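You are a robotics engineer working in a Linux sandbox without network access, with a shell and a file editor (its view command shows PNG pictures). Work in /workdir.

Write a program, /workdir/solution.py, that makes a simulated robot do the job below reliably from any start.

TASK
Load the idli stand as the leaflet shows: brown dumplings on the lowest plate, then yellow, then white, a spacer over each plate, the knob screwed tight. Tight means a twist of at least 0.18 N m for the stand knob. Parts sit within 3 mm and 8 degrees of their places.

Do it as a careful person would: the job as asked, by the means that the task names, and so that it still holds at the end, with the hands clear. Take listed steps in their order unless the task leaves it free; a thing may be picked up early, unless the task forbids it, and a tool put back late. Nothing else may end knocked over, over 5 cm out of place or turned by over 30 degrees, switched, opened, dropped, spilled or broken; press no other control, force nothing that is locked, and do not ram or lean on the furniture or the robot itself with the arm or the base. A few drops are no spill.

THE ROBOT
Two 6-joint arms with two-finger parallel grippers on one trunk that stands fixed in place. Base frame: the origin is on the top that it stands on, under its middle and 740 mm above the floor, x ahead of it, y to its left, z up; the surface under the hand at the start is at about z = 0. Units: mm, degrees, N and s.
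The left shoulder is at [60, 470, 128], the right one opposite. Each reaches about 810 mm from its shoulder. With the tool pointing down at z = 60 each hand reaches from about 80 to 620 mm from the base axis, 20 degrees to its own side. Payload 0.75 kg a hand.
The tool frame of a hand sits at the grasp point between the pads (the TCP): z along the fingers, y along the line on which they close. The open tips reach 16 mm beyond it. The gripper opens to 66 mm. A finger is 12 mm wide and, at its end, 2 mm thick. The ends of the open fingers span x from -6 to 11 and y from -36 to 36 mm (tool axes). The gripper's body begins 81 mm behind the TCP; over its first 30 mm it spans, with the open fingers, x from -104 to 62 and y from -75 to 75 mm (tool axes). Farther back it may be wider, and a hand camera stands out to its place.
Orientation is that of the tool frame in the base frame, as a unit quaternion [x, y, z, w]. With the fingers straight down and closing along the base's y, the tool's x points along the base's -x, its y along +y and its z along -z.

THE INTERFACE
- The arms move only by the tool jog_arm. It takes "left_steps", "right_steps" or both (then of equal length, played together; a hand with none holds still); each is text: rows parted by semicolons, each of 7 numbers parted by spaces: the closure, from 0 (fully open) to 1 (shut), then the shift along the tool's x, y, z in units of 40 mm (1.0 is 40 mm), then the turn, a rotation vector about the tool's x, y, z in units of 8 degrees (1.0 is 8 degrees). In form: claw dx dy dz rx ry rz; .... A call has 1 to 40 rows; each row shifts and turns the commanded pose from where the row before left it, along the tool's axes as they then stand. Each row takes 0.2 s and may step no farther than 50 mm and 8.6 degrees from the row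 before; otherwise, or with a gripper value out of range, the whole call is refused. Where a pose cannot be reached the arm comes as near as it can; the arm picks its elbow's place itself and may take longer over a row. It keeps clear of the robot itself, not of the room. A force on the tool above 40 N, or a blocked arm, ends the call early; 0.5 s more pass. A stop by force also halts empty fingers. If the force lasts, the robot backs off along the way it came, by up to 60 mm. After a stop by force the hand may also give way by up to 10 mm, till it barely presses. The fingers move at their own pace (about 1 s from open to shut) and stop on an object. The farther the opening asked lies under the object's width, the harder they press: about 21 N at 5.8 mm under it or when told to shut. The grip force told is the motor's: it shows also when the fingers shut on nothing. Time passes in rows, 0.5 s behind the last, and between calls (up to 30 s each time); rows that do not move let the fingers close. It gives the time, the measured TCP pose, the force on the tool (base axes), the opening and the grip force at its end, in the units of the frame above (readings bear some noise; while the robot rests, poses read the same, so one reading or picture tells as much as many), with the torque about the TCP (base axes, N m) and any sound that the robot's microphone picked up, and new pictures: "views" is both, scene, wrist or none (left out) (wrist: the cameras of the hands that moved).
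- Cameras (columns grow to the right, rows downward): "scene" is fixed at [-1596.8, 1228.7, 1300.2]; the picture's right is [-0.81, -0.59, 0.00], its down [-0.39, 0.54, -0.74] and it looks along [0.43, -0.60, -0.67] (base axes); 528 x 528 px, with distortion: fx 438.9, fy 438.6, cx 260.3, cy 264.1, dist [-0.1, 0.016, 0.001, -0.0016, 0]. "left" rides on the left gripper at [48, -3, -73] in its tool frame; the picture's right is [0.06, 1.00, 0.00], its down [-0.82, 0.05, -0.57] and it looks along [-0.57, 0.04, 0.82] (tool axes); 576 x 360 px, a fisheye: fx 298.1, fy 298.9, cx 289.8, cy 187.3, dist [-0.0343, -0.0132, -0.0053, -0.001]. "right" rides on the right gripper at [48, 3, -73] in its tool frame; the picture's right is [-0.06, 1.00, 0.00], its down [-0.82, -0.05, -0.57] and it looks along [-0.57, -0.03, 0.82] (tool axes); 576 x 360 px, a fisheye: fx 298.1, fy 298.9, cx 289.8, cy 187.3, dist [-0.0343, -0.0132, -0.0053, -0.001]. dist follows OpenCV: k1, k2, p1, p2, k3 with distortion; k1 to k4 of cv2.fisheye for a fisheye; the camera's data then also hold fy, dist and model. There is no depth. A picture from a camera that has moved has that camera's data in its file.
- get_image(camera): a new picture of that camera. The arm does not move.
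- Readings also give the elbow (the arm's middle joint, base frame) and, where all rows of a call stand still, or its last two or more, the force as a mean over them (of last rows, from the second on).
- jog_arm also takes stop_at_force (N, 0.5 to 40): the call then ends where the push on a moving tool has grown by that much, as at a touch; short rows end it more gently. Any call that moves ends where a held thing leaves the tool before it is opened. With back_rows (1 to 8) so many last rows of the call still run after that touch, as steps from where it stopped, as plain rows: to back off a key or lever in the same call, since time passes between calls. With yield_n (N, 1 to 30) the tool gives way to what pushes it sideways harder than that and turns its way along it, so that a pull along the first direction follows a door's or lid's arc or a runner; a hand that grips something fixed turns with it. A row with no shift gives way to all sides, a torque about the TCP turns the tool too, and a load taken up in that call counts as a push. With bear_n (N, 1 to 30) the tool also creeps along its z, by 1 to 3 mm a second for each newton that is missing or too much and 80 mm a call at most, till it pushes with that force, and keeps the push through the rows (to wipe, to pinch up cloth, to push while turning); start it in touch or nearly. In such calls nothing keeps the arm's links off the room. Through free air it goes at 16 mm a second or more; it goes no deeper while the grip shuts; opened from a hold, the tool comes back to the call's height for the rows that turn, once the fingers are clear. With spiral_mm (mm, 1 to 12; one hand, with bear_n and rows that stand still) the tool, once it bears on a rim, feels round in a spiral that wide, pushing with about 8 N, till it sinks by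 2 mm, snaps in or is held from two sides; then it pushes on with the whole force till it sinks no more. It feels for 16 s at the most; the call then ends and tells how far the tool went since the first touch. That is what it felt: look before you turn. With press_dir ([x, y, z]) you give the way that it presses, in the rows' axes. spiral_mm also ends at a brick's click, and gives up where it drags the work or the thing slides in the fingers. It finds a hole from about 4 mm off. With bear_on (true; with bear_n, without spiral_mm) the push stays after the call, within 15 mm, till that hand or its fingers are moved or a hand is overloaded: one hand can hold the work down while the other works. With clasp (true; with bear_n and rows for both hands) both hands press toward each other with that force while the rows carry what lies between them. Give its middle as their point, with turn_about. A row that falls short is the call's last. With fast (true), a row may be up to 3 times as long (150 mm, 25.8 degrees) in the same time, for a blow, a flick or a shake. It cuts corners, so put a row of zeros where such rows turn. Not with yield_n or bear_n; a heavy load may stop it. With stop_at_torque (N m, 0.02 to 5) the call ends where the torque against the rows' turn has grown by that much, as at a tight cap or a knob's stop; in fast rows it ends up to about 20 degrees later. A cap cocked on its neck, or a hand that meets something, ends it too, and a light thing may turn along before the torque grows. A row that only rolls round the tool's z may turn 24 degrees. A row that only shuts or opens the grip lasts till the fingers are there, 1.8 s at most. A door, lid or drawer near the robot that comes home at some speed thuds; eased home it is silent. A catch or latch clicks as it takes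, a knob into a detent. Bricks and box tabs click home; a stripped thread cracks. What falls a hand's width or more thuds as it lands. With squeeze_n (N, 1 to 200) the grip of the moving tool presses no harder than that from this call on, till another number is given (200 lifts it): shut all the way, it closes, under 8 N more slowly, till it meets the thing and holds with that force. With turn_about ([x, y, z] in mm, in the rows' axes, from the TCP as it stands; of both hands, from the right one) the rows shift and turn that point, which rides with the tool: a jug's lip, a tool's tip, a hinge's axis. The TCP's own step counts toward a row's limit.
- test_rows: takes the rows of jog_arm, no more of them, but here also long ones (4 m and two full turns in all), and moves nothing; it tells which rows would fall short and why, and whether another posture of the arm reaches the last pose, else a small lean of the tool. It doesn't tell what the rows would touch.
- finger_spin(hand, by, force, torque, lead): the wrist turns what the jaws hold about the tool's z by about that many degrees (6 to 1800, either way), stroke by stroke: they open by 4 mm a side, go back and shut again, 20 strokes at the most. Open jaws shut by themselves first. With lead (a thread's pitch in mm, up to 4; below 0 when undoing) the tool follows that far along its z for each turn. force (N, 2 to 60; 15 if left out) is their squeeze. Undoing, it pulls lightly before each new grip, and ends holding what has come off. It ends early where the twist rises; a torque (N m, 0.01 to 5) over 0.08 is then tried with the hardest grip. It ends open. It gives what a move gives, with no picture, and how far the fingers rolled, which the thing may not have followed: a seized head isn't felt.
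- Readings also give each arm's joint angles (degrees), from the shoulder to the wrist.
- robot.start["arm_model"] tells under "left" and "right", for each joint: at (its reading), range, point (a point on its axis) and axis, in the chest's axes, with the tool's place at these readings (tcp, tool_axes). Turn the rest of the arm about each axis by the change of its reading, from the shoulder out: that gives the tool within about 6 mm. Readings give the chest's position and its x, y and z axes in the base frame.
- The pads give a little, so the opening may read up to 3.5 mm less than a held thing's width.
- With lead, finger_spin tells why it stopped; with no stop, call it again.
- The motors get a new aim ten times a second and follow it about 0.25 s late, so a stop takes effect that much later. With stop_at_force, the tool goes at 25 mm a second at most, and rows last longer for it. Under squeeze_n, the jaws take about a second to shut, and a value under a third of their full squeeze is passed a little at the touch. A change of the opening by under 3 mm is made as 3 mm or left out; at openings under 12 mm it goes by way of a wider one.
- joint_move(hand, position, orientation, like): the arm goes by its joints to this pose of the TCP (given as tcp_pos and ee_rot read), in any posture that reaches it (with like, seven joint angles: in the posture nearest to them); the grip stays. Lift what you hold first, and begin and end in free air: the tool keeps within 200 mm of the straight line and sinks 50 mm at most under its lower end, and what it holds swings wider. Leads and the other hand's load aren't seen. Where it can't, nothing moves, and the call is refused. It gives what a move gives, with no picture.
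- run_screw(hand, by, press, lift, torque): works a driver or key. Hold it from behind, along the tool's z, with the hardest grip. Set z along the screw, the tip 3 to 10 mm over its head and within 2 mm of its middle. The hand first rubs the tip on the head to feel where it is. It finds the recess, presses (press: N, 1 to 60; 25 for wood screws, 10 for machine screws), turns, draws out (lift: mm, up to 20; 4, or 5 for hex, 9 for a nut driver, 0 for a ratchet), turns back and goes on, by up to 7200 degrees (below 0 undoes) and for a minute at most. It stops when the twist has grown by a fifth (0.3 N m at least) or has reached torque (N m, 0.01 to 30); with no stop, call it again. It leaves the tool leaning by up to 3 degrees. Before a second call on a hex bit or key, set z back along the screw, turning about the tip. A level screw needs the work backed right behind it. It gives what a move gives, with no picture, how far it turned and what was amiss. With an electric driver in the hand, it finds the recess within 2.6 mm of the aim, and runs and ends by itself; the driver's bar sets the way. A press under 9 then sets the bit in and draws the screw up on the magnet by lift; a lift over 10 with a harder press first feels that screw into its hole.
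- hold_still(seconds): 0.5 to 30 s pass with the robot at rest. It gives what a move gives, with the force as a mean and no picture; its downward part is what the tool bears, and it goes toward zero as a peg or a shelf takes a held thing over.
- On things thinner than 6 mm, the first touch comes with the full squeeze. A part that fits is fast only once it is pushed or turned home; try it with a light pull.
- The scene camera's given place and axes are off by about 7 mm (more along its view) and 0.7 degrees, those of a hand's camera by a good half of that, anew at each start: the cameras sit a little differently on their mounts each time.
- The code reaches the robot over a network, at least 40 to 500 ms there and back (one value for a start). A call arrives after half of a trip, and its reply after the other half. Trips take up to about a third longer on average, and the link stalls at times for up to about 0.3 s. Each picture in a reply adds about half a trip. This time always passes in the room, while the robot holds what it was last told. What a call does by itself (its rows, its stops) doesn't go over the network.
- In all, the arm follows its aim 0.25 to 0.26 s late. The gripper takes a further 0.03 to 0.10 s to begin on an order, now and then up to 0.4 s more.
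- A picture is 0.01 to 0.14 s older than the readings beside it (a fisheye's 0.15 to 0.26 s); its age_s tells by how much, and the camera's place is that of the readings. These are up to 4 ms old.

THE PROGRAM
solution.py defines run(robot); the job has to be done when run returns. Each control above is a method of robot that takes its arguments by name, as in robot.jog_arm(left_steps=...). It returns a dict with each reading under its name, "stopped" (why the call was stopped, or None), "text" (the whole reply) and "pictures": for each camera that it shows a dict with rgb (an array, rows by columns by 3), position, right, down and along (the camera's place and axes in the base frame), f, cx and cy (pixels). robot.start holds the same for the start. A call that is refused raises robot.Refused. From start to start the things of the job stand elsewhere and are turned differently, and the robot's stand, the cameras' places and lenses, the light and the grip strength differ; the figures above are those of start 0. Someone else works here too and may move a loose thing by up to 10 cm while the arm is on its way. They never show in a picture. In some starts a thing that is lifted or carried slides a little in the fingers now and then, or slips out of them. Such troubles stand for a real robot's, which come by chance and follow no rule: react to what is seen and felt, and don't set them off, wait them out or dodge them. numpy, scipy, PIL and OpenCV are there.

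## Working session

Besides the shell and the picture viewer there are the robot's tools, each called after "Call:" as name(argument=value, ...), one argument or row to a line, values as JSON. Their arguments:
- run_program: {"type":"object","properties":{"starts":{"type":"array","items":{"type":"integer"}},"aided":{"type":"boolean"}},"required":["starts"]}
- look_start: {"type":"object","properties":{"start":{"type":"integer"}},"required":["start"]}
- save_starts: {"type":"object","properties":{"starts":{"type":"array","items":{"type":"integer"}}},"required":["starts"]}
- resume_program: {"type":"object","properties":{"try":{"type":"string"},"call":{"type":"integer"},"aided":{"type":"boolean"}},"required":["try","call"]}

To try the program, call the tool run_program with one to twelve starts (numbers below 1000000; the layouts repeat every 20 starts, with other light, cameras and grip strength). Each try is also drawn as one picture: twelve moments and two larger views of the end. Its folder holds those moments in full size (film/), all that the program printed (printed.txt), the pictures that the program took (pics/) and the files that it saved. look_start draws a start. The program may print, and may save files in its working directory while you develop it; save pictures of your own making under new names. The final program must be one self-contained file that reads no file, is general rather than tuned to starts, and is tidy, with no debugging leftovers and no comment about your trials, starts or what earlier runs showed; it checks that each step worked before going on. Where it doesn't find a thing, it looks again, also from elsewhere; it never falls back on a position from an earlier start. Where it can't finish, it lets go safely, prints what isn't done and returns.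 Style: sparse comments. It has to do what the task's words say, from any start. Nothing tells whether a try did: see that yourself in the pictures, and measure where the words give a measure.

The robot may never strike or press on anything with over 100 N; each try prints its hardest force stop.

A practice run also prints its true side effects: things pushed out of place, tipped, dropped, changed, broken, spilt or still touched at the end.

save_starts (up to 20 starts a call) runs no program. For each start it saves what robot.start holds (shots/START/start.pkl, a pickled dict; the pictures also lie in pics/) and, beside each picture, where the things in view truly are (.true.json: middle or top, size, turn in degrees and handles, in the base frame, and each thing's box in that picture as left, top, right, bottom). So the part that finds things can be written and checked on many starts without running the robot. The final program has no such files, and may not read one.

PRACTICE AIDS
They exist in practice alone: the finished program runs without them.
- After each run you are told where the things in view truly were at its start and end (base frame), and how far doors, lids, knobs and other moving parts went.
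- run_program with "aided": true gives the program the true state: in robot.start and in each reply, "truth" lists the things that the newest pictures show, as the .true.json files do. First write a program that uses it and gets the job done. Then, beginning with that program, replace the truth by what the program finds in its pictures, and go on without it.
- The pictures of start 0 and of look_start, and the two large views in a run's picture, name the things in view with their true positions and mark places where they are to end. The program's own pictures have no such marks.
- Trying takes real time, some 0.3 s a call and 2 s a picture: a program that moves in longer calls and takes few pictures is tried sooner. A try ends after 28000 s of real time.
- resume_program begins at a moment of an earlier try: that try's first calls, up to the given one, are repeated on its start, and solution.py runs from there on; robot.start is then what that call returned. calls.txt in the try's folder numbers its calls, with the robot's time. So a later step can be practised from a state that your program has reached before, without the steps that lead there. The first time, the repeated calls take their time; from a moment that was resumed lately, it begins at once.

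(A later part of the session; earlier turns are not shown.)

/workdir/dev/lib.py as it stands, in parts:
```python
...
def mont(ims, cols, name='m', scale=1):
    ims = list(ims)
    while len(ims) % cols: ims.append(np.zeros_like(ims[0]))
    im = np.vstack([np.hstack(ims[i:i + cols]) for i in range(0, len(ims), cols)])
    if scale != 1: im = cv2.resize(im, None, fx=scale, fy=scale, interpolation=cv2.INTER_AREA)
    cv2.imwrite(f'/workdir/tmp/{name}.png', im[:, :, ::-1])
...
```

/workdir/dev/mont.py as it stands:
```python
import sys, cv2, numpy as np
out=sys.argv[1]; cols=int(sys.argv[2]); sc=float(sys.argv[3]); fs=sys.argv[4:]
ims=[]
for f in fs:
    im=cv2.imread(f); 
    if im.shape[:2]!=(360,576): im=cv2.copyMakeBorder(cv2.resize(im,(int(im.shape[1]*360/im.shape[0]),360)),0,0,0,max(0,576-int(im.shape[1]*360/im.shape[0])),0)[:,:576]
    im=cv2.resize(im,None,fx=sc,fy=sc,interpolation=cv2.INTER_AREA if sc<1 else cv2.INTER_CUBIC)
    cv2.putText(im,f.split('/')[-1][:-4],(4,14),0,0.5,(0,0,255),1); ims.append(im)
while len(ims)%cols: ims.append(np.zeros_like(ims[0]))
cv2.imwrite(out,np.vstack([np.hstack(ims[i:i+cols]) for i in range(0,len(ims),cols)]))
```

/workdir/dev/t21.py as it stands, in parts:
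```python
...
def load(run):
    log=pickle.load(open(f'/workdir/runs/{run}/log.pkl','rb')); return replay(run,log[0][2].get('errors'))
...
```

```bash
cd /workdir && ls dev && cat dev/mk.sh dev/x3.py dev/rec.py dev/show.sh dev/res.sh dev/ed.py dev/x5.py
```

```text
base.py
cal1.pkl
cal1.py
cal2.pkl
cal2.py
cal3.py
cals007.pkl
e1.py
e2.py
e3.py
e4.py
e5.py
e_.py
ed.py
fr1.py
holes.py
kin.py
lib.py
mk.sh
mont.py
rec.py
res.sh
show.sh
t1.py
t10.py
t11.py
t12.py
t13.py
t14.py
t15.py
t16.py
t17.py
t18.py
t19.py
t2.py
t20.py
t21.py
t22.py
t23.py
t24.py
t25.py
t26.py
t27.py
t28.py
t29.py
t3.py
t30.py
t31.py
t32.py
t4.py
t5.py
t6.pkl
t6.py
t7.py
t8.py
t9.py
x1.py
x2.py
x3.py
x4.py
x5.py
x6.py
xr.py
#!/bin/bash
cd /workdir; cat src/*.py dev/rec.py dev/$1.py > solution.py; python3 -m py_compile solution.py && echo built $1
def run(robot): dev_run(robot, lambda r: Job(r).work())
import pickle as _pickle, time as _time, traceback as _tb
class Rec:
    def __init__(s, robot):
        s.r = robot; s.start = robot.start; s.Refused = robot.Refused; s.log = [('start', {}, robot.start)]; s.t = 0; s.base = 0; s.truth = robot.start.get('truth')
    def __getattr__(s, n):
        f = getattr(s.r, n)
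        def g(**kw):
            d = f(**kw); s.log.append((n, kw, d)); s.t = d.get('t', s.t); s.truth = d.get('truth') or s.truth; return d
        return g
    def save(s): _pickle.dump(s.log, open('log.pkl', 'wb'))
_out = []
def dbg(*a):
    line = ' '.join(np.array2string(np.asarray(x), precision=2, suppress_small=True, max_line_width=200) if isinstance(x, np.ndarray) else ('%.2f' % x if isinstance(x, float) else str(x)) for x in a)
    _out.append('%3d %6.1f %s' % (len(REC.log) - 1, REC.t, line) if REC else line)
REC = None
def dev_run(robot, fn):
    global REC
    REC = Rec(robot)
    try: fn(REC)
    except Exception: dbg(_tb.format_exc()); print(_tb.format_exc()[-600:])
    finally:
        REC.save(); open('dbg.txt', 'w').write('\n'.join(_out) + '\n')
_MID = {'stand': 92, 'plate': 14, 'spacer': 11, 'knob': 11.5, 'dumpling': 18.7}
_G = [1 + 0j, 0j]
def _kind(t): return next((k for k in ('knob', 'stand', 'plate', 'spacer', 'dumpling') if k in t['name']), None)
def _mine(t):
    c = _G[0] * complex(*t['centre'][:2]) + _G[1]; return np.array([c.real, c.imag, t['centre'][2]])
def gauge(things):
    first = {}
    for n, kw, d in REC.log:
        for t in d.get('truth') or []: first[(t['name'], tuple(t['centre']))] = t
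    A = []
    for th in things:
        T = [t for t in first.values() if _kind(t) == th.kind]
        if T:
            t = min(T, key=lambda t: norm(np.array(t['centre'][:2]) - th.p[:2]))
            if norm(np.array(t['centre'][:2]) - th.p[:2]) < 14: A.append((complex(*t['centre'][:2]), complex(*th.p[:2])))
    if len(A) > 3:
        A = np.array(A); _G[:] = np.linalg.lstsq(np.c_[A[:, 0], np.ones(len(A))], A[:, 1], rcond=None)[0]
    dbg('survey', {k: sum(t.kind == k for t in things) for k in _MID}, 'matched', len(A))
def tr(thing):
    T = [t for t in REC.truth or [] if _kind(t) == thing.kind]
    c = thing.at([0, 0, _MID[thing.kind]])
    if not T: return 'T?'
    t = min(T, key=lambda t: norm(_mine(t) - c)); e = _mine(t) - c
    yaw = ' y%.0f' % wrap(t['yaw'] + 90 - thing.yaw + np.degrees(np.angle(_G[0])), 120) if thing.kind == 'plate' else ''
    return 'T(%.1f %.1f %.1f%s t%d)' % (*e, yaw, t['tilt']) if norm(e) < 130 else 'T?'
def seated(d, plate):
    try:
        T = REC.truth
        D = min((t for t in T if 'dumpl' in t['name']), key=lambda t: norm(np.array(t['centre']) - d.p - [0, 0, 19]))
        P = min((t for t in T if 'plate' in t['name']), key=lambda t: norm(np.array(t['centre']) - plate.p - [0, 0, 14]))
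        W = np.array(P['centre']) + WELLS @ turn(2, np.radians(P['yaw'] + 90)).T
        e = min((np.array(D['centre']) - w for w in W), key=norm)
        return '%s off %.1f %.1f z %d tilt %d' % (D['name'][:5], e[0], e[1], D['centre'][2], D['tilt'])
    except Exception: return '?'
_snaps = {}
def _plain(t): return t and dict(vars(t))
def _thing(d):
    if not d: return None
    t = Thing(d['kind'], d['p']); vars(t).update(d); return t
def snap(job):
    if job.left.hold or job.right.hold: return
    state = {k: v for k, v in vars(job).items() if k not in ('robot', 'left', 'right', 'views', 'loose', 'stack', 'watched', 'calibration')}
    _snaps[len(REC.log) - 1 + REC.base] = _pickle.dumps(dict(state=state, G=list(_G), loose=[_plain(t) for t in job.loose], stack=[_plain(t) for t in job.stack], watched=_plain(getattr(job, 'watched', None)),
        arms={a.side: {k: getattr(a, k) for k in ('errors', 'closure', 'command', 'goal', 'way')} for a in (job.left, job.right)}))
    dbg('SNAP', len(REC.log) - 1 + REC.base, len(job.stack))
    _pickle.dump(_snaps, open('snaps.pkl', 'wb'))
def restore(robot, blob, base):
    import base64
    s = _pickle.loads(base64.b64decode(blob)); job = Job(robot); vars(job).update(s['state']); _G[:] = s['G']; REC.base = base
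    job.loose, job.stack, job.watched = [_thing(d) for d in s['loose']], [_thing(d) for d in s['stack']], _thing(s['watched'])
    for a in (job.left, job.right): vars(a).update(s['arms'][a.side])
    REC.log[0][2]['errors'] = {'left': job.left.errors, 'right': job.right.errors}
    return job

def knobs():
    if not REC.truth: return ""
    d = REC.r.get_image(camera='scene'); REC.log.append(('get_image', {}, {'truth': d.get('truth')}))
    return [(t['name'][5:10], t['centre'], t['yaw'], t['tilt']) for t in d.get('truth') or [] if 'stand' in t['name'] or 'plate' in t['name'] and t['centre'][2] > 120] if REC.truth else ''
#!/bin/bash
grep -v -e ' route ' /workdir/runs/$1/dbg.txt | sed 's/np.float64//g; s/array//g; s/  */ /g; s/\[ /[/g; s/ \]/]/g' | sed "s, \.00\?\b,,g" | cut -c1-${2:-190}
#!/bin/bash
# res.sh RUN CALL 'python code using job'
cd /workdir; python3 - "$@" <<'P'
import sys,pickle,base64
run,call=sys.argv[1],int(sys.argv[2]); code=sys.argv[3] if len(sys.argv)>3 else 'job.load()'
blob=base64.b64encode(pickle.load(open(f'runs/{run}/snaps.pkl','rb'))[call]).decode()
body='\n'.join('    '+l for l in code.split('\n'))
open('dev/xr.py','w').write(f'def _go(r):\n    job = restore(r, "{blob}", {call})\n{body}\ndef run(robot): dev_run(robot, _go)\n')
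P
dev/mk.sh xr
def sub(f,*pairs):
    f='/workdir/src/'+f if '/' not in f else f
    s=open(f).read()
    for a,b in zip(pairs[::2],pairs[1::2]):
        assert s.count(a)==1,(f,s.count(a),a)
        s=s.replace(a,b)
    open(f,'w').write(s)
def _go(r):
    job = Job(r); job.survey(); gauge(job.loose)
    REC.log[0][2]['errors'] = {'left': job.left.errors, 'right': job.right.errors}
    dice = np.random.default_rng(int(abs(job.loose[0].p[0]) * 100))
    def drop(arm, thing, at, z):
        try:
            heading = job.take(arm, thing, Thing(thing.kind, job.axis(120) + (41 * level(-90) if thing.kind == 'dumpling' else 0)), 35)
            way = unit((job.axis(0) - [*at, 0]))
            job.travel(arm, arm.hold.stance(np.r_[at, z] - 50 * way, heading))
            step = arm.read_R.T @ way * 22 / 40
            rows = "; ".join("%.3f %.4f %.4f %.4f 0 0 0" % (c, *(step * k)) for c, k in ((1, .5), (1, 1), (.3, 1), (.3, .7), (.3, 0), (.3, 0)))
            arm.note(r.jog_arm(**{arm.side + '_steps': rows})); arm.closure = .3; arm.hold = None; arm.note(r.hold_still(seconds=1.5)); arm.restart()
            dbg('dropped', thing.kind, at, z)
            job.loose.append(Thing('ghost', [*at, 10]))
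        except Trouble as e:
            dbg('trouble', e); arm.grip(60); arm.hold = None; arm.restart()
    POST['ghost'] = [(35, 35)]
    R = job.right; s = job.axis(0)
    D = sorted(job.all('dumpling'), key=lambda t: -t.p[1]); S = sorted(job.all('spacer'), key=lambda t: -t.p[1])
    edge = D[0].p[1]
    drop(R, D[0], (190, edge + 95), 170)
    drop(R, D[1], (390, edge + 90), 110)
    drop(R, D[2], (290, edge + 30), 130)
    drop(R, D[3], (220, edge - 10), 70)
    drop(R, D[4], (350, edge - 20), 150)
    drop(R, S[0], (280, edge - 65), 170)
    drop(R, S[1], (150, edge + 20), 110)
    drop(R, S[2], (415, edge - 40), 70)
    drop(R, job.all('knob')[0], (360, edge - 80), 170)
    drop(R, D[8], (260, edge - 140), 100)
    for x, y, h, d in ((290, edge - 80, 40, 300), (290, edge + 50, 55, 300), (220, edge + 30, 90, 200), (380, edge + 30, 20, 200), (300, edge - 60, -20, 200), (350, edge - 60, 80, 200), (220, edge - 40, 10, 200), (380, edge + 60, 70, 200), (240, edge + 60, 30, 200)):
        try: job.look_at(R, (x, y, 10), h, -5, d)
        except Trouble: pass
    job.travel(R, PARK['right'])
    P = sorted(job.all('plate'), key=lambda t: t.p[1]); L = job.left
    drop(L, P[0], P[0].p[:2] + [10, -50], 190)
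    drop(L, P[2], P[2].p[:2] + [40, -70], 120)
    for x, y, h, d in ((290, 200, -50, 300), (290, 300, -30, 300), (260, 130, -90, 200), (300, 270, -10, 200)):
        try: job.look_at(L, (x, y, 10), h, -5, d)
        except Trouble: pass
def run(robot): dev_run(robot, _go)
```

```bash
cd /workdir && cat dev/t27.py dev/t32.py dev/t31.py dev/t21.py dev/t18.py dev/t29.py dev/lib.py
```

```text
from t21 import *
import time
def posed(kind,middle,tilt,lean):
    R=turn(2,np.radians(lean))@turn(1,np.radians(tilt)); return Thing(kind,middle-MIDDLE[kind]*R[:,2],R)
REST={'dumpling':[(0,0)]+[(128,a) for a in range(0,360,30)]+[(55,a) for a in range(0,360,45)],
 'spacer':[(0,0)]+[(90,a) for a in range(0,180,20)],'knob':[(0,0),(0,22),(180,0),(180,22)]+[(90,a) for a in range(0,360,30)]}
def pleats(view,thing):
    if not hasattr(view,'lines'):
        L=view.image[...,0]; L=cv2.GaussianBlur(L,(0,0),1.1)
        xx,yy,xy=(cv2.Sobel(L,-1,i,j)/4 for i,j in ((2,0),(0,2),(1,1)))
        T=cv2.GaussianBlur(cv2.merge([(xx-yy)*(xx+yy),2*xy*(xx+yy),xx*xx+yy*yy+2*xy*xy]),(0,0),1.5)
        view.lines=T[...,:2]/(T[...,2:]+0.004**2)
    prof=[(6,17),(10,18.2),(14,18.3),(18,17.3),(22,15.3),(26,12),(30,7.6),(33,4.6)]
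    P=thing.at(lathe(*prof)); a,b=P[:-48],P[48:]
    n=unit(a-thing.middle); face=(n*unit(view.p-a)).sum(1)
    t=unit(view.project(b)-view.project(a)); ways,seen=view.pick(view.project(a),view.lines)
    agree=ways[:,0]*(t[:,1]**2-t[:,0]**2)-ways[:,1]*2*t[:,0]*t[:,1]
    w=seen*np.maximum(face-0.45,0)*np.repeat([r for z,r in prof[:-1]],48)
    return (agree*w).sum()/300
if __name__=='__main__':
  ims=[]
  for s in (10,11,12):
    arms,V,log=load('024_start%d'%s)
    R=[v for v in V if v.arm.side=='right'][-9:]
    T={}
    for v in R:
        for t in v.truth: T[(t['name'],tuple(t['centre']))]=t
    for t in T.values():
        kind=next((k for k in ('knob','spacer','dumpling') if k in t['name']),None)
        if not kind or (t['tilt']<2 and np.random.rand()<0.5): continue
        c=np.array(t['centre'],float)
        vs=sorted([v for v in R if v.sees(circ(c,22)).all()],key=lambda v:norm(v.p-c))[:3]
        if len(vs)<2: continue
        t0=time.time()
        mid=fit_outline(vs,posed(kind,c-[0,0,4*(t['tilt']<10)],0,0),[3,3,3,0,0,0],[lathe(*[(MIDDLE[kind]+r*np.sin(a),r*np.cos(a)) for r in [{'dumpling':18,'spacer':12,'knob':15}[kind]] for a in np.linspace(-1.5,1.5,13)])]).middle
        F=[fit_outline(vs,posed(kind,mid,*r),[1.5,1.5,1.5,7,7,7],pivot=mid) for r in REST[kind]]
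        best=max(F,key=lambda f:f.score); extra=''
        if kind=='dumpling':
            H=[posed(kind,mid,tl,a) for tl in range(0,181,15) for a in np.arange(0,360,15/max(np.sin(np.radians(tl)),0.04))]
            S=np.array([sum(pleats(v,h) for v in vs)/len(vs) for h in H]); h=H[S.argmax()]
            extra='pleats %d %d %.2f upright %.2f'%(h.tilt,bearing(h.R[:,2]),S.max(),S[0])
        print(s,t['name'][:6],t['tilt'],int(t['yaw']),len(vs),'fit %d %d %.2f up %.2f'%(best.tilt,bearing(best.R[:,2]),best.score,F[0].score),best.middle.round(),extra,'%.1fs'%(time.time()-t0))
        if t['tilt']>2: ims.append(crop(vs[0],mid,40,3,[outline(vs[0],best,OUTLINE[kind],40)[0]]))
  mont(ims,5)
from t21 import *
from t27 import pleats
import time
BALL={'dumpling':17.8,'spacer':11.5,'knob':14.5}
RESTS={'dumpling':(128,),'spacer':(90,),'knob':(90,180)}
def posed(kind,middle,tilt,lean):
    R=turn(2,np.radians(lean))@turn(1,np.radians(tilt)); return Thing(kind,middle-MIDDLE[kind]*R[:,2],R)
def pose_of(views,kind,middle):
    ball=lathe(*[(MIDDLE[kind]+BALL[kind]*np.sin(a),BALL[kind]*np.cos(a)) for a in np.linspace(-1.5,1.5,13)])
    middle=fit_outline(views,posed(kind,middle,0,0),[3,3,4,0,0,0],[ball]).middle
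    up=[fit_outline(views,posed(kind,middle,0,a),[1.5,1.5,1.5,2,2,7],pivot=middle) for a in (0,22)]
    F=[fit_outline(views,posed(kind,middle,t,a),[1.5,1.5,1.5,5,5,8],pivot=middle) for t in RESTS[kind] for a in range(0,360,30)]
    return max(up,key=lambda f:f.score),max(F,key=lambda f:f.score)
if __name__=='__main__':
  ims=[]
  for s in (10,11,12):
    arms,V,log=load('024_start%d'%s)
    R=[v for v in V if v.arm.side=='right'][-9:]
    T={}
    for v in R:
        for t in v.truth: T[(t['name'],tuple(t['centre']))]=t
    for k,t in enumerate(T.values()):
        kind=next((k for k in ('knob','spacer','dumpling') if k in t['name']),None)
        if kind!='dumpling': continue
        c=np.array(t['centre'],float)
        vs=sorted([v for v in R if v.sees(circ(c,22)).all()],key=lambda v:norm(v.p-c))[:3]
        if len(vs)<2: continue
        t0=time.time()
        up,ly=pose_of(vs,kind,c+[2,-2,-3]); best=max(up,ly,key=lambda f:f.score)
        print(s,t['name'][:6],'true',t['tilt'],int(t['yaw']),len(vs),'lying %d %d %.2f up %.2f'%(ly.tilt,bearing(ly.R[:,2]),ly.score,up.score),best.middle.round(),c,'pl %.2f'%np.mean([pleats(v,up) for v in vs]) if kind=='dumpling' else '','%.1fs'%(time.time()-t0))
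        if t['tilt']>2:
            for v in vs:
                f=unit(v.p-best.middle)@best.R[:,2]; parts=OUTLINE[kind] if f>0.2 else OUTLINE[kind][:1]+UNDERSIDE.get(kind,[])
                ims.append(crop(v,best.middle,34,2.8,[outline(v,best,parts,24)[0]]))
  mont(ims,6)
from t21 import *
RAD={'dumpling':17.8,'spacer':11.5,'knob':14.5}; H={'dumpling':20,'spacer':14,'knob':17}
for s in (10,11,12):
    arms,V,log=load('024_start%d'%s)
    R=[v for v in V if v.arm.side=='right'][-9:]
    T={}
    for v in R:
        for t in v.truth: T[(t['name'],tuple(t['centre']))]=t
    for kind in ('spacer','knob','dumpling'):
        P=np.array([t['centre'] for t in T.values() if kind in t['name']],float)
        A=np.array([t['centre'] for t in T.values() if any(k in t['name'] for k in ('dumpl','spacer','knob'))],float)
        for v in R[:3]:
            C=round_things(v,H[kind],RAD[kind],True,0.12)
            vis=[p for p in P if v.sees(circ(p,12)).all()]
            hit=[(p,max([sc for m,sc in C if norm(m[:2]-p[:2])<10] or [0])) for p in vis]
            false=[(round(sc,2),*tint(v,patch(v,m,RAD[kind]*0.7)).round(1).tolist()) for m,sc in C if norm(A[:,:2]-m[:2],axis=1).min()>22]
            if kind=='dumpling': print(s,kind,[round(sc,2) for p,sc in hit],'false',[f[0] for f in false[:4]])
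            else: print(s,kind,[(round(sc,2),*tint(v,patch(v,p,RAD[kind]*0.7)).round(2).astype(float).round(2).tolist()) for p,sc in hit],'false',[tuple(round(float(x),2) for x in f) for f in false[:3]])
from lib import *
def load(run):
    log=pickle.load(open(f'/workdir/runs/{run}/log.pkl','rb')); return replay(run,log[0][2].get('errors'))
if __name__=='__main__':
  arms,V,log=load('016_start0')
  ims=[]
  for v in V[8:16]:
    D=dumplings_in(v,4.); print(v.call,[(np.round(d.p[:2]).astype(int).tolist(),round(float(d.score),2),round(float(d.seen),2)) for d in D])
    a=v.rgb.copy()
    for d in D: cv2.circle(a,tuple(v.project(d.p+15*UP).astype(int)),3,(255,0,0),-1)
    ims.append(a)
  mont(ims[:6],3,'m',0.8)
  a=arms['right']
  for i in range(168,186):
    n,kw,d=log[i]
    if 'right_tcp_pos' in d and n=='jog_arm': a.note(d); print(i,d['t'],a.pose()[0],d['right_ft_force'],a.width,kw['right_steps'].count(';')+1)
from lib import *
run=sys.argv[1]; calls=[int(a) for a in sys.argv[2:]]
log=pickle.load(open(f'/workdir/runs/{run}/log.pkl','rb'))
arms,V,log=replay(run,log[0][2].get('errors'))
mont([v.rgb for v in V if v.call in calls],3 if len(calls)>4 else 2,'m',0.8 if len(calls)>4 else 1)
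import re,glob,sys,numpy as np
np.set_printoptions(precision=1,suppress=True,linewidth=200)
num=lambda s:[float(x) for x in re.findall(r'-?\d+\.?\d*',s)]
A=[]
for f in sorted(sum((glob.glob('/workdir/runs/%s*/dbg.txt'%r) for r in sys.argv[1:]),[])):
    for l in open(f):
        if 'choose right dumpling' in l: v=num(l); h,p=v[-2],v[-1]; first=True
        if 'leave dumpling' in l: lv=num(l)
        if 'RESULT' in l:
            v=num(l); c,s=np.cos(np.radians(h)),np.sin(np.radians(h)); M=np.array([[c,s],[-s,c]])
            if len(v)<9: continue
            A.append([h,p,first,*M@lv[2:4],lv[4],*M@v[2:4],*M@v[5:7],v[7]%50]); first=False
A=np.array(A); print('heading pitch first | before(2) z | est(2) | true(2) z'); print(A[np.argsort(A[:,1])])
print(A.mean(0),A.std(0))
import sys, glob, pickle, os
import numpy as np, cv2
np.set_printoptions(precision=2, suppress=True, linewidth=170)
_src = ''.join(open(f).read() for f in sorted(glob.glob('/workdir/src/*.py')))
open('/workdir/tmp/all.py', 'w').write(_src)
def dbg(*a): pass
exec(compile(_src, '/workdir/tmp/all.py', 'exec'))
class FakeRobot:
    def __init__(s, start): s.start = start
def replay(run, cals=None):
    """-> arms, [(call index, View, truth)]"""
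    log = pickle.load(open(f'/workdir/runs/{run}/log.pkl', 'rb'))
    arms = {n: Arm(FakeRobot(log[0][2]), n) for n in ('left', 'right')}; out = []; truth = None
    if cals:
        for n in arms: arms[n].errors = cals[n].copy()
    for i, (n, kw, d) in enumerate(log):
        truth = d.get('truth') or truth
        if 'left_tcp_pos' in d:
            for a in arms.values(): a.note(d)
        for c, p in (d.get('pictures') or {}).items():
            if c != 'scene' and n != 'start':
                v = View(arms[c], p); v.rgb = p['rgb']; v.call = i; v.truth = truth; v.pic = p; out.append(v)
    return arms, out, log
def crop(v, P, half, scale, draw=()):
    c = np.round(v.project(P)).astype(int) if len(P) == 3 else np.array(P, int)
    M = np.array([[scale, 0, (half - c[0] + .5) * scale - .5], [0, scale, (half - c[1] + .5) * scale - .5]], float)
    im = cv2.warpAffine(v.rgb, M, (int(2 * half * scale),) * 2, flags=cv2.INTER_CUBIC)
    for k, pts in enumerate(draw):
        pts = np.atleast_2d(pts); uv = v.project(pts) if pts.shape[1] == 3 else pts
        for u in uv @ M[:, :2].T + M[:, 2]: cv2.circle(im, (int(u[0] * 8), int(u[1] * 8)), 8, [(255, 0, 0), (0, 255, 255), (255, 0, 255), (0, 0, 255)][k % 4], -1, cv2.LINE_AA, 3)
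    return im
def mont(ims, cols, name='m', scale=1):
    ims = list(ims)
    while len(ims) % cols: ims.append(np.zeros_like(ims[0]))
    im = np.vstack([np.hstack(ims[i:i + cols]) for i in range(0, len(ims), cols)])
    if scale != 1: im = cv2.resize(im, None, fx=scale, fy=scale, interpolation=cv2.INTER_AREA)
    cv2.imwrite(f'/workdir/tmp/{name}.png', im[:, :, ::-1])
def circ(c, r, n=24):
    a = np.linspace(0, 2 * np.pi, n, endpoint=False); return np.array(c, float) + r * np.c_[np.cos(a), np.sin(a), 0 * a]
import json
def truth0(start):
    out={}
    for f in glob.glob(f'/workdir/shots/{start%20}/pics/*.true.json'):
        d=json.load(open(f))
        for t in (d if isinstance(d,list) else d.get('things',d)): out[(t['name'],tuple(t['centre']))]=t
    return list(out.values())
```

View /workdir/start0/pics/000_scene.png

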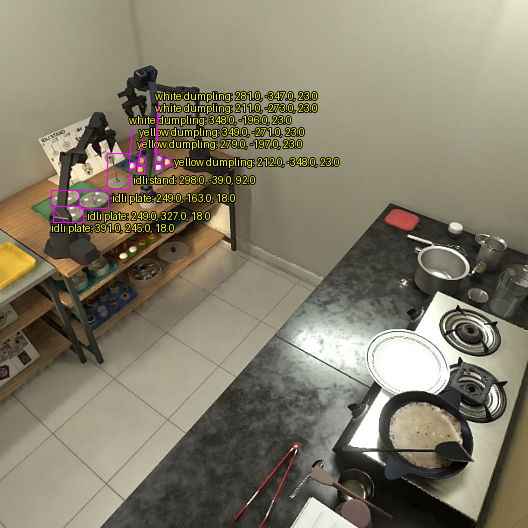

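```bash
cd /workdir/dev && cat > t33.py <<'E'
from t21 import *
arms,V,log=load('028_start103')
mont([V[k].rgb for k in (0,2,8,9,14,15)],3,'m',0.8)
E
python3 t33.py; cd ..; dev/show.sh 028_start103 170 | head -150
```

```text
 51 70.0 survey {'stand': 0, 'plate': 3, 'spacer': 3, 'knob': 1, 'dumpling': 9} matched 16
 54 76.2 sight right stand [-0.26 -0.3 0.] 0.89 1.00 0.00 False T(-1.0 -0.5 0.0 t0)
 54 76.2 place [395.72 -2.24 0.] [288. -28. 0.] 497.34 68.00
 54 76.2 choose right stand 15.66 15.90 60.00 60.00 35
 58 80.4 rod [-0.34 0.3 0.] 0.77 1.00
 58 80.4 found stand [0. 0. 0.] 0.00 T(-1.0 -0.5 0.0 t0)
 60 83.2 settled 1
 61 84.6 shut 7.40 [0.54 2.01 1.42]
 63 88.6 settled 0
 64 90.6 leave stand [1.52 4.37 2.38] miss [-0.35 1.43 7.31] T(0.0 -0.0 -0.4 t2)
 70 98.0 sight right stand [2.23 4.93 0.] 0.89 1.00 0.20 False T(-0.6 0.4 0.0 t0)
 70 98.0 SNAP 70 1
 73 101.0 sight right stand [1.6 2.86 0.] 0.90 1.00 0.20 False T(-2.2 -2.5 0.0 t0)
 76 105.4 sight left stand [0.45 0.09 0.] 0.96 1.00 0.20 False T(-1.1 0.3 0.0 t0)
 76 105.4 yaws [7.03 7.41 9.54 6.49 6.21 6.6 7.21 7.61]
 76 105.4 choose left plate 12.96 15.09 -95.00 -65.00 33
 80 113.3 refind plate 0.69 0.83 10
 80 113.3 found plate [0.17 0.46 0.] 0.69 T(-0.2 -0.4 0.0 y0 t0)
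 83 116.8 settled 2
 84 118.1 shut 18.20 [-0.38 0.29 -0.43]
 87 120.7 inhand plate [-0.31 -0.04 0.16] [-0.12 0.2 -0.19] 0.64 0.64 T(-0.3 -0.6 -0.2 y-0 t0)
 91 127.3 inhand plate [0.11 -0.23 0.01] [-0.05 0.05 -0.08] 0.67 0.67 T(-0.9 -0.8 -0.1 y-0 t0)
 93 129.1 sight right stand [0.75 2.21 0.] 0.90 1.00 0.20 False T(-1.8 -1.9 0.0 t0)
 98 133.8 settled 4
 99 135.3 probe 14 [-0.11 -0.53 -0.45] [0.33 -0.21 2.54] 176.05 T(-1.5 -0.5 -0.1 y3 t5) T(-1.1 0.3 0.0 t0)
100 136.9 down [-0.04 -0.23 6.43]
102 138.0 inhand plate [1.26 0.17 -0.85] [-2.37 4.34 -3.61] 0.59 0.59 T(-1.2 -0.9 -0.0 y-0 t4)
103 141.3 down [0.55 -2.14 4.36]
105 142.4 inhand plate [0.11 0.12 0.01] [0.09 -0.03 0.12] 0.57 0.57 T(-0.9 -0.6 0.2 y0 t1)
106 144.3 leave plate [0.71 -2.61 0.53] miss [0.55 -2.47 4.37] T(-0.8 -0.2 -0.5 y0 t0)
112 151.9 sight left plate [0.16 -2.12 0.] 0.64 1.00 29.73 12 T(-0.3 -0.6 0.0 y0 t0)
115 155.0 sight right plate [0. -3. 0.] 0.70 1.00 29.65 12 T(-0.1 0.3 0.0 y0 t0)
115 155.0 SNAP 115 2
115 155.0 choose right dumpling 15.94 7.47 50.00 55.00 0
119 159.4 refind dumpling [-0.29 -0.41 0.] 0.90 1.00 T(0.1 0.5 0.3 t0)
119 159.4 found dumpling [-0.29 -0.41 0.] 0.90 T(0.1 0.5 0.3 t0)
120 161.3 settled 0
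121 164.1 shut 31.40 [-0.3 0.23 -1.49]
124 166.7 inhand dumpling [0.05 1.15 0.24] [-0. 0. 0.] 0.66 0.66 T(0.5 -0.4 -0.2 t0)
130 177.6 inhand dumpling [-0.6 -0.2 1.17] [0. -0. -0.] 0.62 0.62 T(0.3 -0.9 1.8 t0)
130 177.6 sight right plate [-0.17 0.08 0.] 0.51 0.61 29.20 None T(0.1 0.2 0.0 y1 t0)
133 181.2 settled 2
133 181.2 leave dumpling [-0.33 -0.16 4.46] miss [-0.29 -0.13 0.46] T(0.8 -0.6 1.8 t0)
137 185.3 sight right plate [0.26 0.42 0.] 0.62 0.67 29.62 6 T(0.0 0.1 0.0 y0 t3)
137 185.3 refind dumpling [1.16 -0.76 0.] 0.58 1.00 T(-0.3 -0.3 1.1 t3)
137 185.3 RESULT brown [0.06 -0.47 1.85] brown off 1.0 -1.0 z 40 tilt 3
142 190.5 settled 4
143 192.7 shut 31.00 [0.9 1.32 0.82]
145 196.0 settled 0
145 196.0 leave dumpling [-0.07 -0.37 4.45] miss [-0.13 -0.36 0.45] T(0.7 1.1 -1.3 t2)
149 200.0 sight right plate [0. 0.05 0.] 0.60 0.67 29.97 6 T(0.0 0.2 0.0 y0 t3)
149 200.0 refind dumpling [1.11 0.77 0.] 0.57 1.00 T(-0.0 0.2 0.9 t3)
149 200.0 RESULT brown [0.25 -0.05 -0.18] brown off 1.0 1.0 z 40 tilt 3
149 200.0 SNAP 149 3
149 200.0 choose right dumpling 13.53 12.89 0.00 -20.00 -27
156 210.1 refind dumpling [-0.27 0.02 0.] 0.93 1.00 T(0.3 -0.0 0.3 t0)
156 210.1 found dumpling [-0.27 0.02 0.] 0.93 T(0.3 -0.0 0.3 t0)
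158 212.9 settled 1
159 215.6 shut 29.40 [-2.25 0.53 -0.19]
162 218.3 inhand dumpling [-1.92 0.11 5.21] [-0. -0. 0.] 0.63 0.60 T(0.4 0.6 5.7 t0)
166 223.7 inhand dumpling [-0.06 -0. 0.39] [-0. 0. 0.] 0.57 0.57 T(-0.2 0.3 6.5 t1)
166 223.7 sight right plate [-0.29 -0.39 0.] 0.69 0.68 29.65 6 T(0.0 0.5 0.0 y0 t3)
168 226.5 settled 1
168 226.5 leave dumpling [0.02 0.55 2.09] miss [0.08 0.66 -0.] T(0.7 0.1 6.6 t0)
172 230.6 sight right plate [0. 0.57 0.] 0.72 0.72 29.60 8 T(-0.1 -0.5 0.0 y-1 t0)
172 230.6 refind dumpling [-0.08 1.07 0.] 0.64 1.00 T(-0.4 -0.8 1.8 t0)
172 230.6 RESULT brown [-0.08 1.07 0.] brown off -0.1 1.1 z 42 tilt 0
172 230.6 SNAP 172 4
172 230.6 choose right dumpling 14.71 10.03 5.00 -105.00 -15
176 235.8 refind dumpling [-0.03 -0.52 0.] 0.94 1.00 T(0.0 0.0 0.3 t0)
176 235.8 found dumpling [-0.03 -0.52 0.] 0.94 T(0.0 0.0 0.3 t0)
181 240.8 settled 4
182 243.0 shut 32.60 [0.01 0.97 0.42]
185 245.7 inhand dumpling [-1.32 0.33 3.57] [-0. 0. 0.] 0.72 0.70 T(-0.2 0.3 3.4 t1)
189 254.9 inhand dumpling [0.45 -0.33 0.03] [-0. -0. 0.] 0.61 0.61 T(0.3 1.7 3.2 t1)
189 254.9 sight right plate [-0.55 -0.98 0.] 0.58 0.67 29.46 6 T(0.7 0.6 0.0 y-0 t0)
192 258.6 settled 2
192 258.6 leave dumpling [-0.59 0.12 1.15] miss [-0.7 0.19 -0.] T(1.0 1.5 3.3 t0)
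196 262.6 sight right plate [0.35 0.11 0.] 0.71 0.67 29.20 5 T(0.3 0.4 0.0 y-0 t0)
196 262.6 refind dumpling [0.23 1.64 0.] 0.63 1.00 T(-0.2 0.7 1.2 t0)
196 262.6 RESULT brown [0.23 1.64 0.] brown off -0.1 1.9 z 42 tilt 0
196 262.6 SNAP 196 5
203 277.3 sight right plate [0.21 1.32 0.] 0.76 0.91 29.39 11 T(0.1 -1.0 0.0 y-0 t0)
206 281.0 sight right plate [0.26 0.63 0.] 0.69 0.95 29.41 11 T(0.1 -0.2 0.0 y-0 t0)
209 286.3 sight right plate [0.14 0.79 0.] 0.81 1.00 29.62 12 T(0.2 -0.4 0.0 y-1 t0)
209 286.3 choose right spacer 12.88 15.94 -5.00 60.00 28
214 294.4 refind spacer [-0.79 0.01 0.] 0.91 1.00 T(1.0 -0.0 0.0 t0)
214 294.4 found spacer [-0.79 0.01 0.] 0.91 T(1.0 -0.0 0.0 t0)
218 298.7 settled 3
219 299.9 shut 17.60 [0.01 0.66 0.44]
222 302.5 inhand spacer [0.13 0.69 0.47] [-0. -0.36 0.] 0.77 0.77 T(0.9 -0.1 0.2 t1)
226 309.2 inhand spacer [-1.16 -0.68 -1.08] [0. -1.74 0.] 0.81 0.81 T(0.3 0.4 -2.1 t0)
228 310.4 sight left plate [-0.36 1.76 0.] 0.72 1.00 29.47 12 T(0.6 -1.3 0.0 y-0 t0)
231 313.6 settled 2
232 315.2 probe 14 [-0.78 0.26 0.] [-0.39 1.01 1.58] 176.87 T(-0.3 0.4 -1.9 t2) T(0.3 1.4 0.0 t0)
233 316.8 down [-0.23 1.17 2.1]
235 317.8 inhand spacer [0.57 -0.12 0.18] [0. 1.62 0.] 0.72 0.72 T(-0.5 0.4 -1.3 t2)
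236 320.2 down [0. 0.62 2.21]
238 321.3 inhand spacer [0.82 0.61 0.1] [-0. 2.46 -0.] 0.65 0.65 T(1.0 0.6 -0.5 t1)
238 321.3 leave spacer [-1. 0.32 1.54] miss [-0.03 0.63 2.01] T(1.0 0.6 -0.5 t1)
242 325.5 refind spacer [-0.19 1.4 0.] 0.78 1.00 T(0.5 -0.0 0.0 t0)
242 325.5 SNAP 242 6
246 329.9 sight right plate [0.75 1.49 0.] 0.69 1.00 29.51 11 T(-0.4 -1.0 0.0 y-1 t0)
249 333.2 sight left plate [0.57 1.01 0.] 0.77 0.99 29.51 12 T(-0.2 -0.6 0.0 y-1 t0)
249 333.2 choose left plate 13.32 15.33 85.00 -65.00 33
253 342.7 refind plate 0.69 0.83 10
253 342.7 found plate [0.47 -0.35 0.] 0.69 T(-0.8 -0.2 -0.0 y-0 t0)
256 346.2 settled 2
257 347.4 shut 18.20 [-0.29 0.26 0.03]
260 350.3 inhand plate [-0.15 -0.19 0.24] [0.17 -0.25 0.27] 0.68 0.68 T(-0.0 0.2 0.3 y-0 t0)
264 361.9 inhand plate [0.13 0.03 -0.12] [-0.14 0.23 -0.22] 0.61 0.61 T(-1.0 -1.4 0.4 y0 t1)
266 363.7 sight right plate [0.17 0.55 0.] 0.70 1.00 29.52 11 T(-0.4 -1.1 0.0 y-1 t0)
269 366.8 settled 2
270 368.4 probe 14 [0.37 -0.69 -0.] [0.82 -0.04 0.72] 176.51 T(-1.1 -0.6 -0.5 y2 t4) T(-0.2 0.4 0.0 t0)
271 370.0 down [0.74 -0.42 2.83]
273 371.1 inhand plate [0.67 0.19 -0.8] [-1.07 2.96 -1.65] 0.51 0.51 T(-1.1 -0.5 0.4 y0 t3)
274 373.8 down [0.71 -0.33 0.72]
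276 374.8 inhand plate [0.32 -0.22 -0.41] [-0.25 0.62 -0.35] 0.51 0.51 T(-0.7 -0.5 -0.4 y-1 t1)
276 374.8 leave plate [0.34 0.04 0.37] miss [0.81 -0.33 0.22] T(-0.7 -0.5 -0.4 y-1 t1)
282 382.8 sight left plate [0.01 -0.17 0.] 0.67 1.00 89.49 12 T(-0.4 -0.4 0.0 y-0 t0)
285 385.9 sight right plate [-0.33 -0.5 0.] 0.69 0.99 89.36 12 T(0.1 -0.1 0.0 y-0 t0)
285 385.9 SNAP 285 7
285 385.9 choose right dumpling 14.44 8.35 130.00 180.00 5
289 391.3 refind dumpling [-0.6 -0.5 0.] 0.89 1.00 T(0.8 0.6 0.3 t0)
289 391.3 found dumpling [-0.6 -0.5 0.] 0.89 T(0.8 0.6 0.3 t0)
293 395.6 settled 3
294 398.3 shut 32.60 [-0.48 0.22 0.01]
297 400.9 inhand dumpling [-0.33 0.11 -0.76] [-0. -0. 0.] 0.75 0.75 T(0.9 0.8 -1.4 t0)
301 407.8 inhand dumpling [-0.16 0.29 1.17] [-0. 0. 0.] 0.76 0.76 T(0.7 0.2 1.1 t0)
301 407.8 sight right plate [-0.31 -1.04 0.] 0.54 0.59 90.09 5 T(0.3 0.9 0.0 y-1 t0)
306 412.9 settled 4
306 412.9 leave dumpling [-0.68 0.24 -0.56] miss [-0.63 0.22 -0.56] T(0.6 0.2 1.0 t2)
310 417.0 sight right plate [0.23 1.37 0.] 0.67 0.88 88.90 9 T(-0.9 -0.6 0.0 y0 t0)
310 417.0 refind dumpling [-0.87 -0.19 0.] 0.79 1.00 T(0.1 -0.3 0.7 t0)
310 417.0 RESULT yellow [-0.87 -0.19 0.] yello off 0.1 0.1 z 91 tilt 0
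310 417.0 SNAP 310 8
310 417.0 choose right dumpling 15.14 14.02 30.00 -15.00 10
314 425.6 refind dumpling [-0.54 -0.13 0.] 0.77 1.00 T(0.5 0.1 0.3 t0)
314 425.6 found dumpling [-0.54 -0.13 0.] 0.77 T(0.5 0.1 0.3 t0)
315 427.5 settled 0
316 430.5 shut 31.70 [-0.61 -1.56 -1.73]
319 433.2 inhand dumpling [0.33 -0.66 0.7] [-0. -0. -0.] 0.53 0.53 T(-0.1 0.4 0.9 t0)
324 441.7 inhand dumpling [-0.1 -0.97 -0.38] [-0. -0. -0.] 0.49 0.49 T(0.1 2.5 0.2 t1)
324 441.7 sight right plate [0.22 -1.35 0.] 0.45 0.70 88.81 7 T(-1.1 0.8 0.0 y0 t0)
326 444.5 settled 1
326 444.5 leave dumpling [-0.37 -0.12 2.55] miss [-0.4 0. 0.] T(-0.7 2.6 -0.2 t1)
330 448.8 sight right plate [0.19 0.14 0.] 0.63 0.88 88.68 10 T(-1.2 0.8 0.0 y0 t0)
330 448.8 refind dumpling [0.12 1.42 0.] 0.79 1.00 T(-1.3 0.0 0.4 t0)
330 448.8 RESULT yellow [0.12 1.42 0.] yello off 0.1 0.9 z 91 tilt 0
330 448.8 SNAP 330 9
```

View /workdir/tmp/m.png

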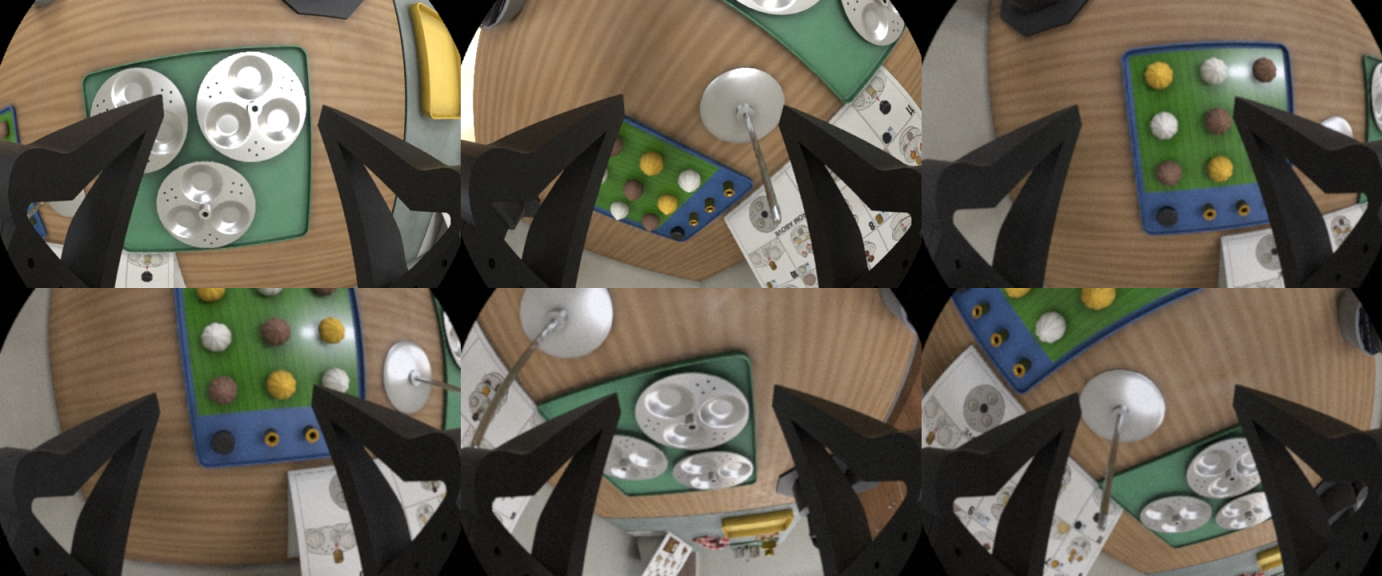

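```bash
cd /workdir && ls runs | head -80; ls tmp | head -50; ls runs/001*/ runs/001*/pics runs/002*/pics | head -60; cat shots/3/pics/000_scene.true.json | head -c 1500
```

```text
002_start0
003_start0
004_start0
004_start2
004_start9
005_start15
006_start15
007_start1
007_start13
007_start15
007_start18
007_start3
007_start5
007_start7
007_start8
008_start0
009_start0
010_start7
011_start7
012_start7
013_start7
014_start0
015_start0
016_start0
016_start13
016_start19
017_start0
017_start13
018_start13
018_start4
018_start6
019_start6
020_start6
021_start6
022_start6
023_start6
024_start10
024_start11
024_start12
025_start6
026_start6
027_start6
028_start100
028_start101
028_start102
028_start103
028_start105
028_start107
028_start108
028_start112
029_start108
all.py
m.png
m2.png
ov.py
ov0.png
ov1.png
ov2.png
ov3.png
runs/002_start0/pics:
000_left.json
000_left.png
000_right.json
000_right.png
000_scene.json
000_scene.png
006_left.json
006_left.png
008_left.json
008_left.png
010_left.json
010_left.png
014_left.json
014_left.png
016_left.json
016_left.png
018_left.json
018_left.png
023_left.json
023_left.png
025_left.json
025_left.png
027_left.json
027_left.png
030_left.json
030_left.png
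033_right.json
033_right.png
036_right.json
036_right.png
{"time_s": 0.0, "things": [{"name": "idli stand", "centre": [400.0, -3.0, 92.0], "size": [120.0, 120.0, 184.0], "yaw": -71.0, "tilt": 0, "foot_top_z": [0.0, 184.0], "box": [93, 182, 113, 215]}, {"name": "idli plate", "centre": [302.0, 184.0, 18.0], "size": [152.0, 150.0, 28.0], "yaw": -89.0, "tilt": 0, "foot_top_z": [4.0, 32.0], "box": [88, 219, 108, 235]}, {"name": "brass spacer", "centre": [475.0, -133.0, 15.0], "size": [19.0, 19.0, 22.0], "yaw": -90.0, "tilt": 0, "foot_top_z": [4.0, 26.0]}, {"name": "brown dumpling", "centre": [268.0, -150.0, 23.0], "size": [37.0, 37.0, 37.0], "yaw": -90.0, "tilt": 0, "foot_top_z": [4.0, 41.0], "box": [131, 196, 137, 202]}, {"name": "brown dumpling", "centre": [337.0, -225.0, 23.0], "size": [37.0, 37.0, 37.0], "yaw": -90.0, "tilt": 0, "foot_top_z": [4.0, 41.0], "box": [129, 188, 135, 194]}, {"name": "brown dumpling", "centre": [406.0, -300.0, 23.0], "size": [37.0, 37.0, 37.0], "yaw": -90.0, "tilt": 0, "foot_top_z": [4.0, 41.0], "box": [128, 181, 134, 187]}, {"name": "idli plate", "centre": [299.0, 348.0, 18.0], "size": [152.0, 150.0, 28.0], "yaw": -89.0, "tilt": 0, "foot_top_z": [4.0, 32.0], "box": [62, 235, 86, 253]}, {"name": "brass spacer", "centre": [475.0, -188.0, 15.0], "size": [19.0, 19.0, 22.0], "yaw": -90.0, "tilt": 0, "foot_top_z": [4.0, 26.0]}, {"name": "yellow dumpling", "centre": [337.0, -150.0, 23.0], "size": [37.0, 37.0, 37.0], "yaw": -90.0, "tilt": 0, "foot_top_z": [4.0, 41.0], "box": [122, 194, 128, 200]}, {"name": "yellowls: cannot access 'runs/001*/': No such file or directory
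ls: cannot access 'runs/001*/pics': No such file or directory
```

```bash
cd /workdir/dev && python3 mont.py ../tmp/m.png 3 0.8 ../runs/002_start0/pics/0{06,08,10,14,16,18,23,25,27}_left.png; ls ../runs/003_start0/pics; for s in 0 1 2 3 4 5 6 7 8 9; do python3 - <<E
import json
d=json.load(open('/workdir/shots/$s/pics/000_scene.true.json'))
print($s,[(t['name'],t['yaw']) for t in d['things'] if 'stand' in t['name'] or 'plate' in t['name']], set(k for t in d['things'] for k in t), [k for k in d])
E
done
```

```text
000_left.json
000_left.png
000_right.json
000_right.png
000_scene.json
000_scene.png
003_left.json
003_left.png
006_left.json
006_left.png
009_left.json
009_left.png
012_left.json
012_left.png
017_right.json
017_right.png
019_right.json
019_right.png
021_right.json
021_right.png
025_left.json
025_left.png
028_left.json
028_left.png
031_left.json
031_left.png
032_right.json
032_right.png
035_left.json
035_left.png
037_left.json
037_left.png
0 [('idli stand', -98.0), ('idli plate', -90.0), ('idli plate', -90.0), ('idli plate', -90.0)] {'tilt', 'size', 'box', 'foot_top_z', 'name', 'centre', 'yaw'} ['time_s', 'things']
1 [('idli stand', -106.0), ('idli plate', -90.0), ('idli plate', -90.0), ('idli plate', -90.0)] {'size', 'box', 'yaw', 'tilt', 'centre', 'foot_top_z', 'name'} ['time_s', 'things']
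2 [('idli stand', -103.0), ('idli plate', -90.0), ('idli plate', -90.0), ('idli plate', -90.0)] {'tilt', 'foot_top_z', 'centre', 'size', 'box', 'yaw', 'name'} ['time_s', 'things']
3 [('idli stand', -71.0), ('idli plate', -89.0), ('idli plate', -89.0), ('idli plate', -89.0)] {'box', 'tilt', 'name', 'foot_top_z', 'centre', 'size', 'yaw'} ['time_s', 'things']
4 [('idli stand', -101.0), ('idli plate', -90.0), ('idli plate', -90.0), ('idli plate', -90.0)] {'centre', 'box', 'tilt', 'name', 'foot_top_z', 'yaw', 'size'} ['time_s', 'things']
5 [('idli stand', -101.0), ('idli plate', -90.0), ('idli plate', -90.0), ('idli plate', -90.0)] {'tilt', 'name', 'centre', 'foot_top_z', 'box', 'yaw', 'size'} ['time_s', 'things']
6 [('idli stand', -89.0), ('idli plate', -89.0), ('idli plate', -89.0), ('idli plate', -89.0)] {'tilt', 'foot_top_z', 'name', 'box', 'size', 'yaw', 'centre'} ['time_s', 'things']
7 [('idli stand', -87.0), ('idli plate', -90.0), ('idli plate', -90.0), ('idli plate', -90.0), ('stand knob', -90.0)] {'name', 'foot_top_z', 'tilt', 'centre', 'yaw', 'box', 'size'} ['time_s', 'things']
8 [('idli stand', -88.0), ('idli plate', -90.0), ('idli plate', -90.0), ('idli plate', -90.0)] {'centre', 'name', 'yaw', 'foot_top_z', 'box', 'size', 'tilt'} ['time_s', 'things']
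9 [('idli stand', -109.0), ('idli plate', -90.0), ('idli plate', -90.0), ('idli plate', -90.0)] {'foot_top_z', 'box', 'name', 'size', 'tilt', 'centre', 'yaw'} ['time_s', 'things']
```

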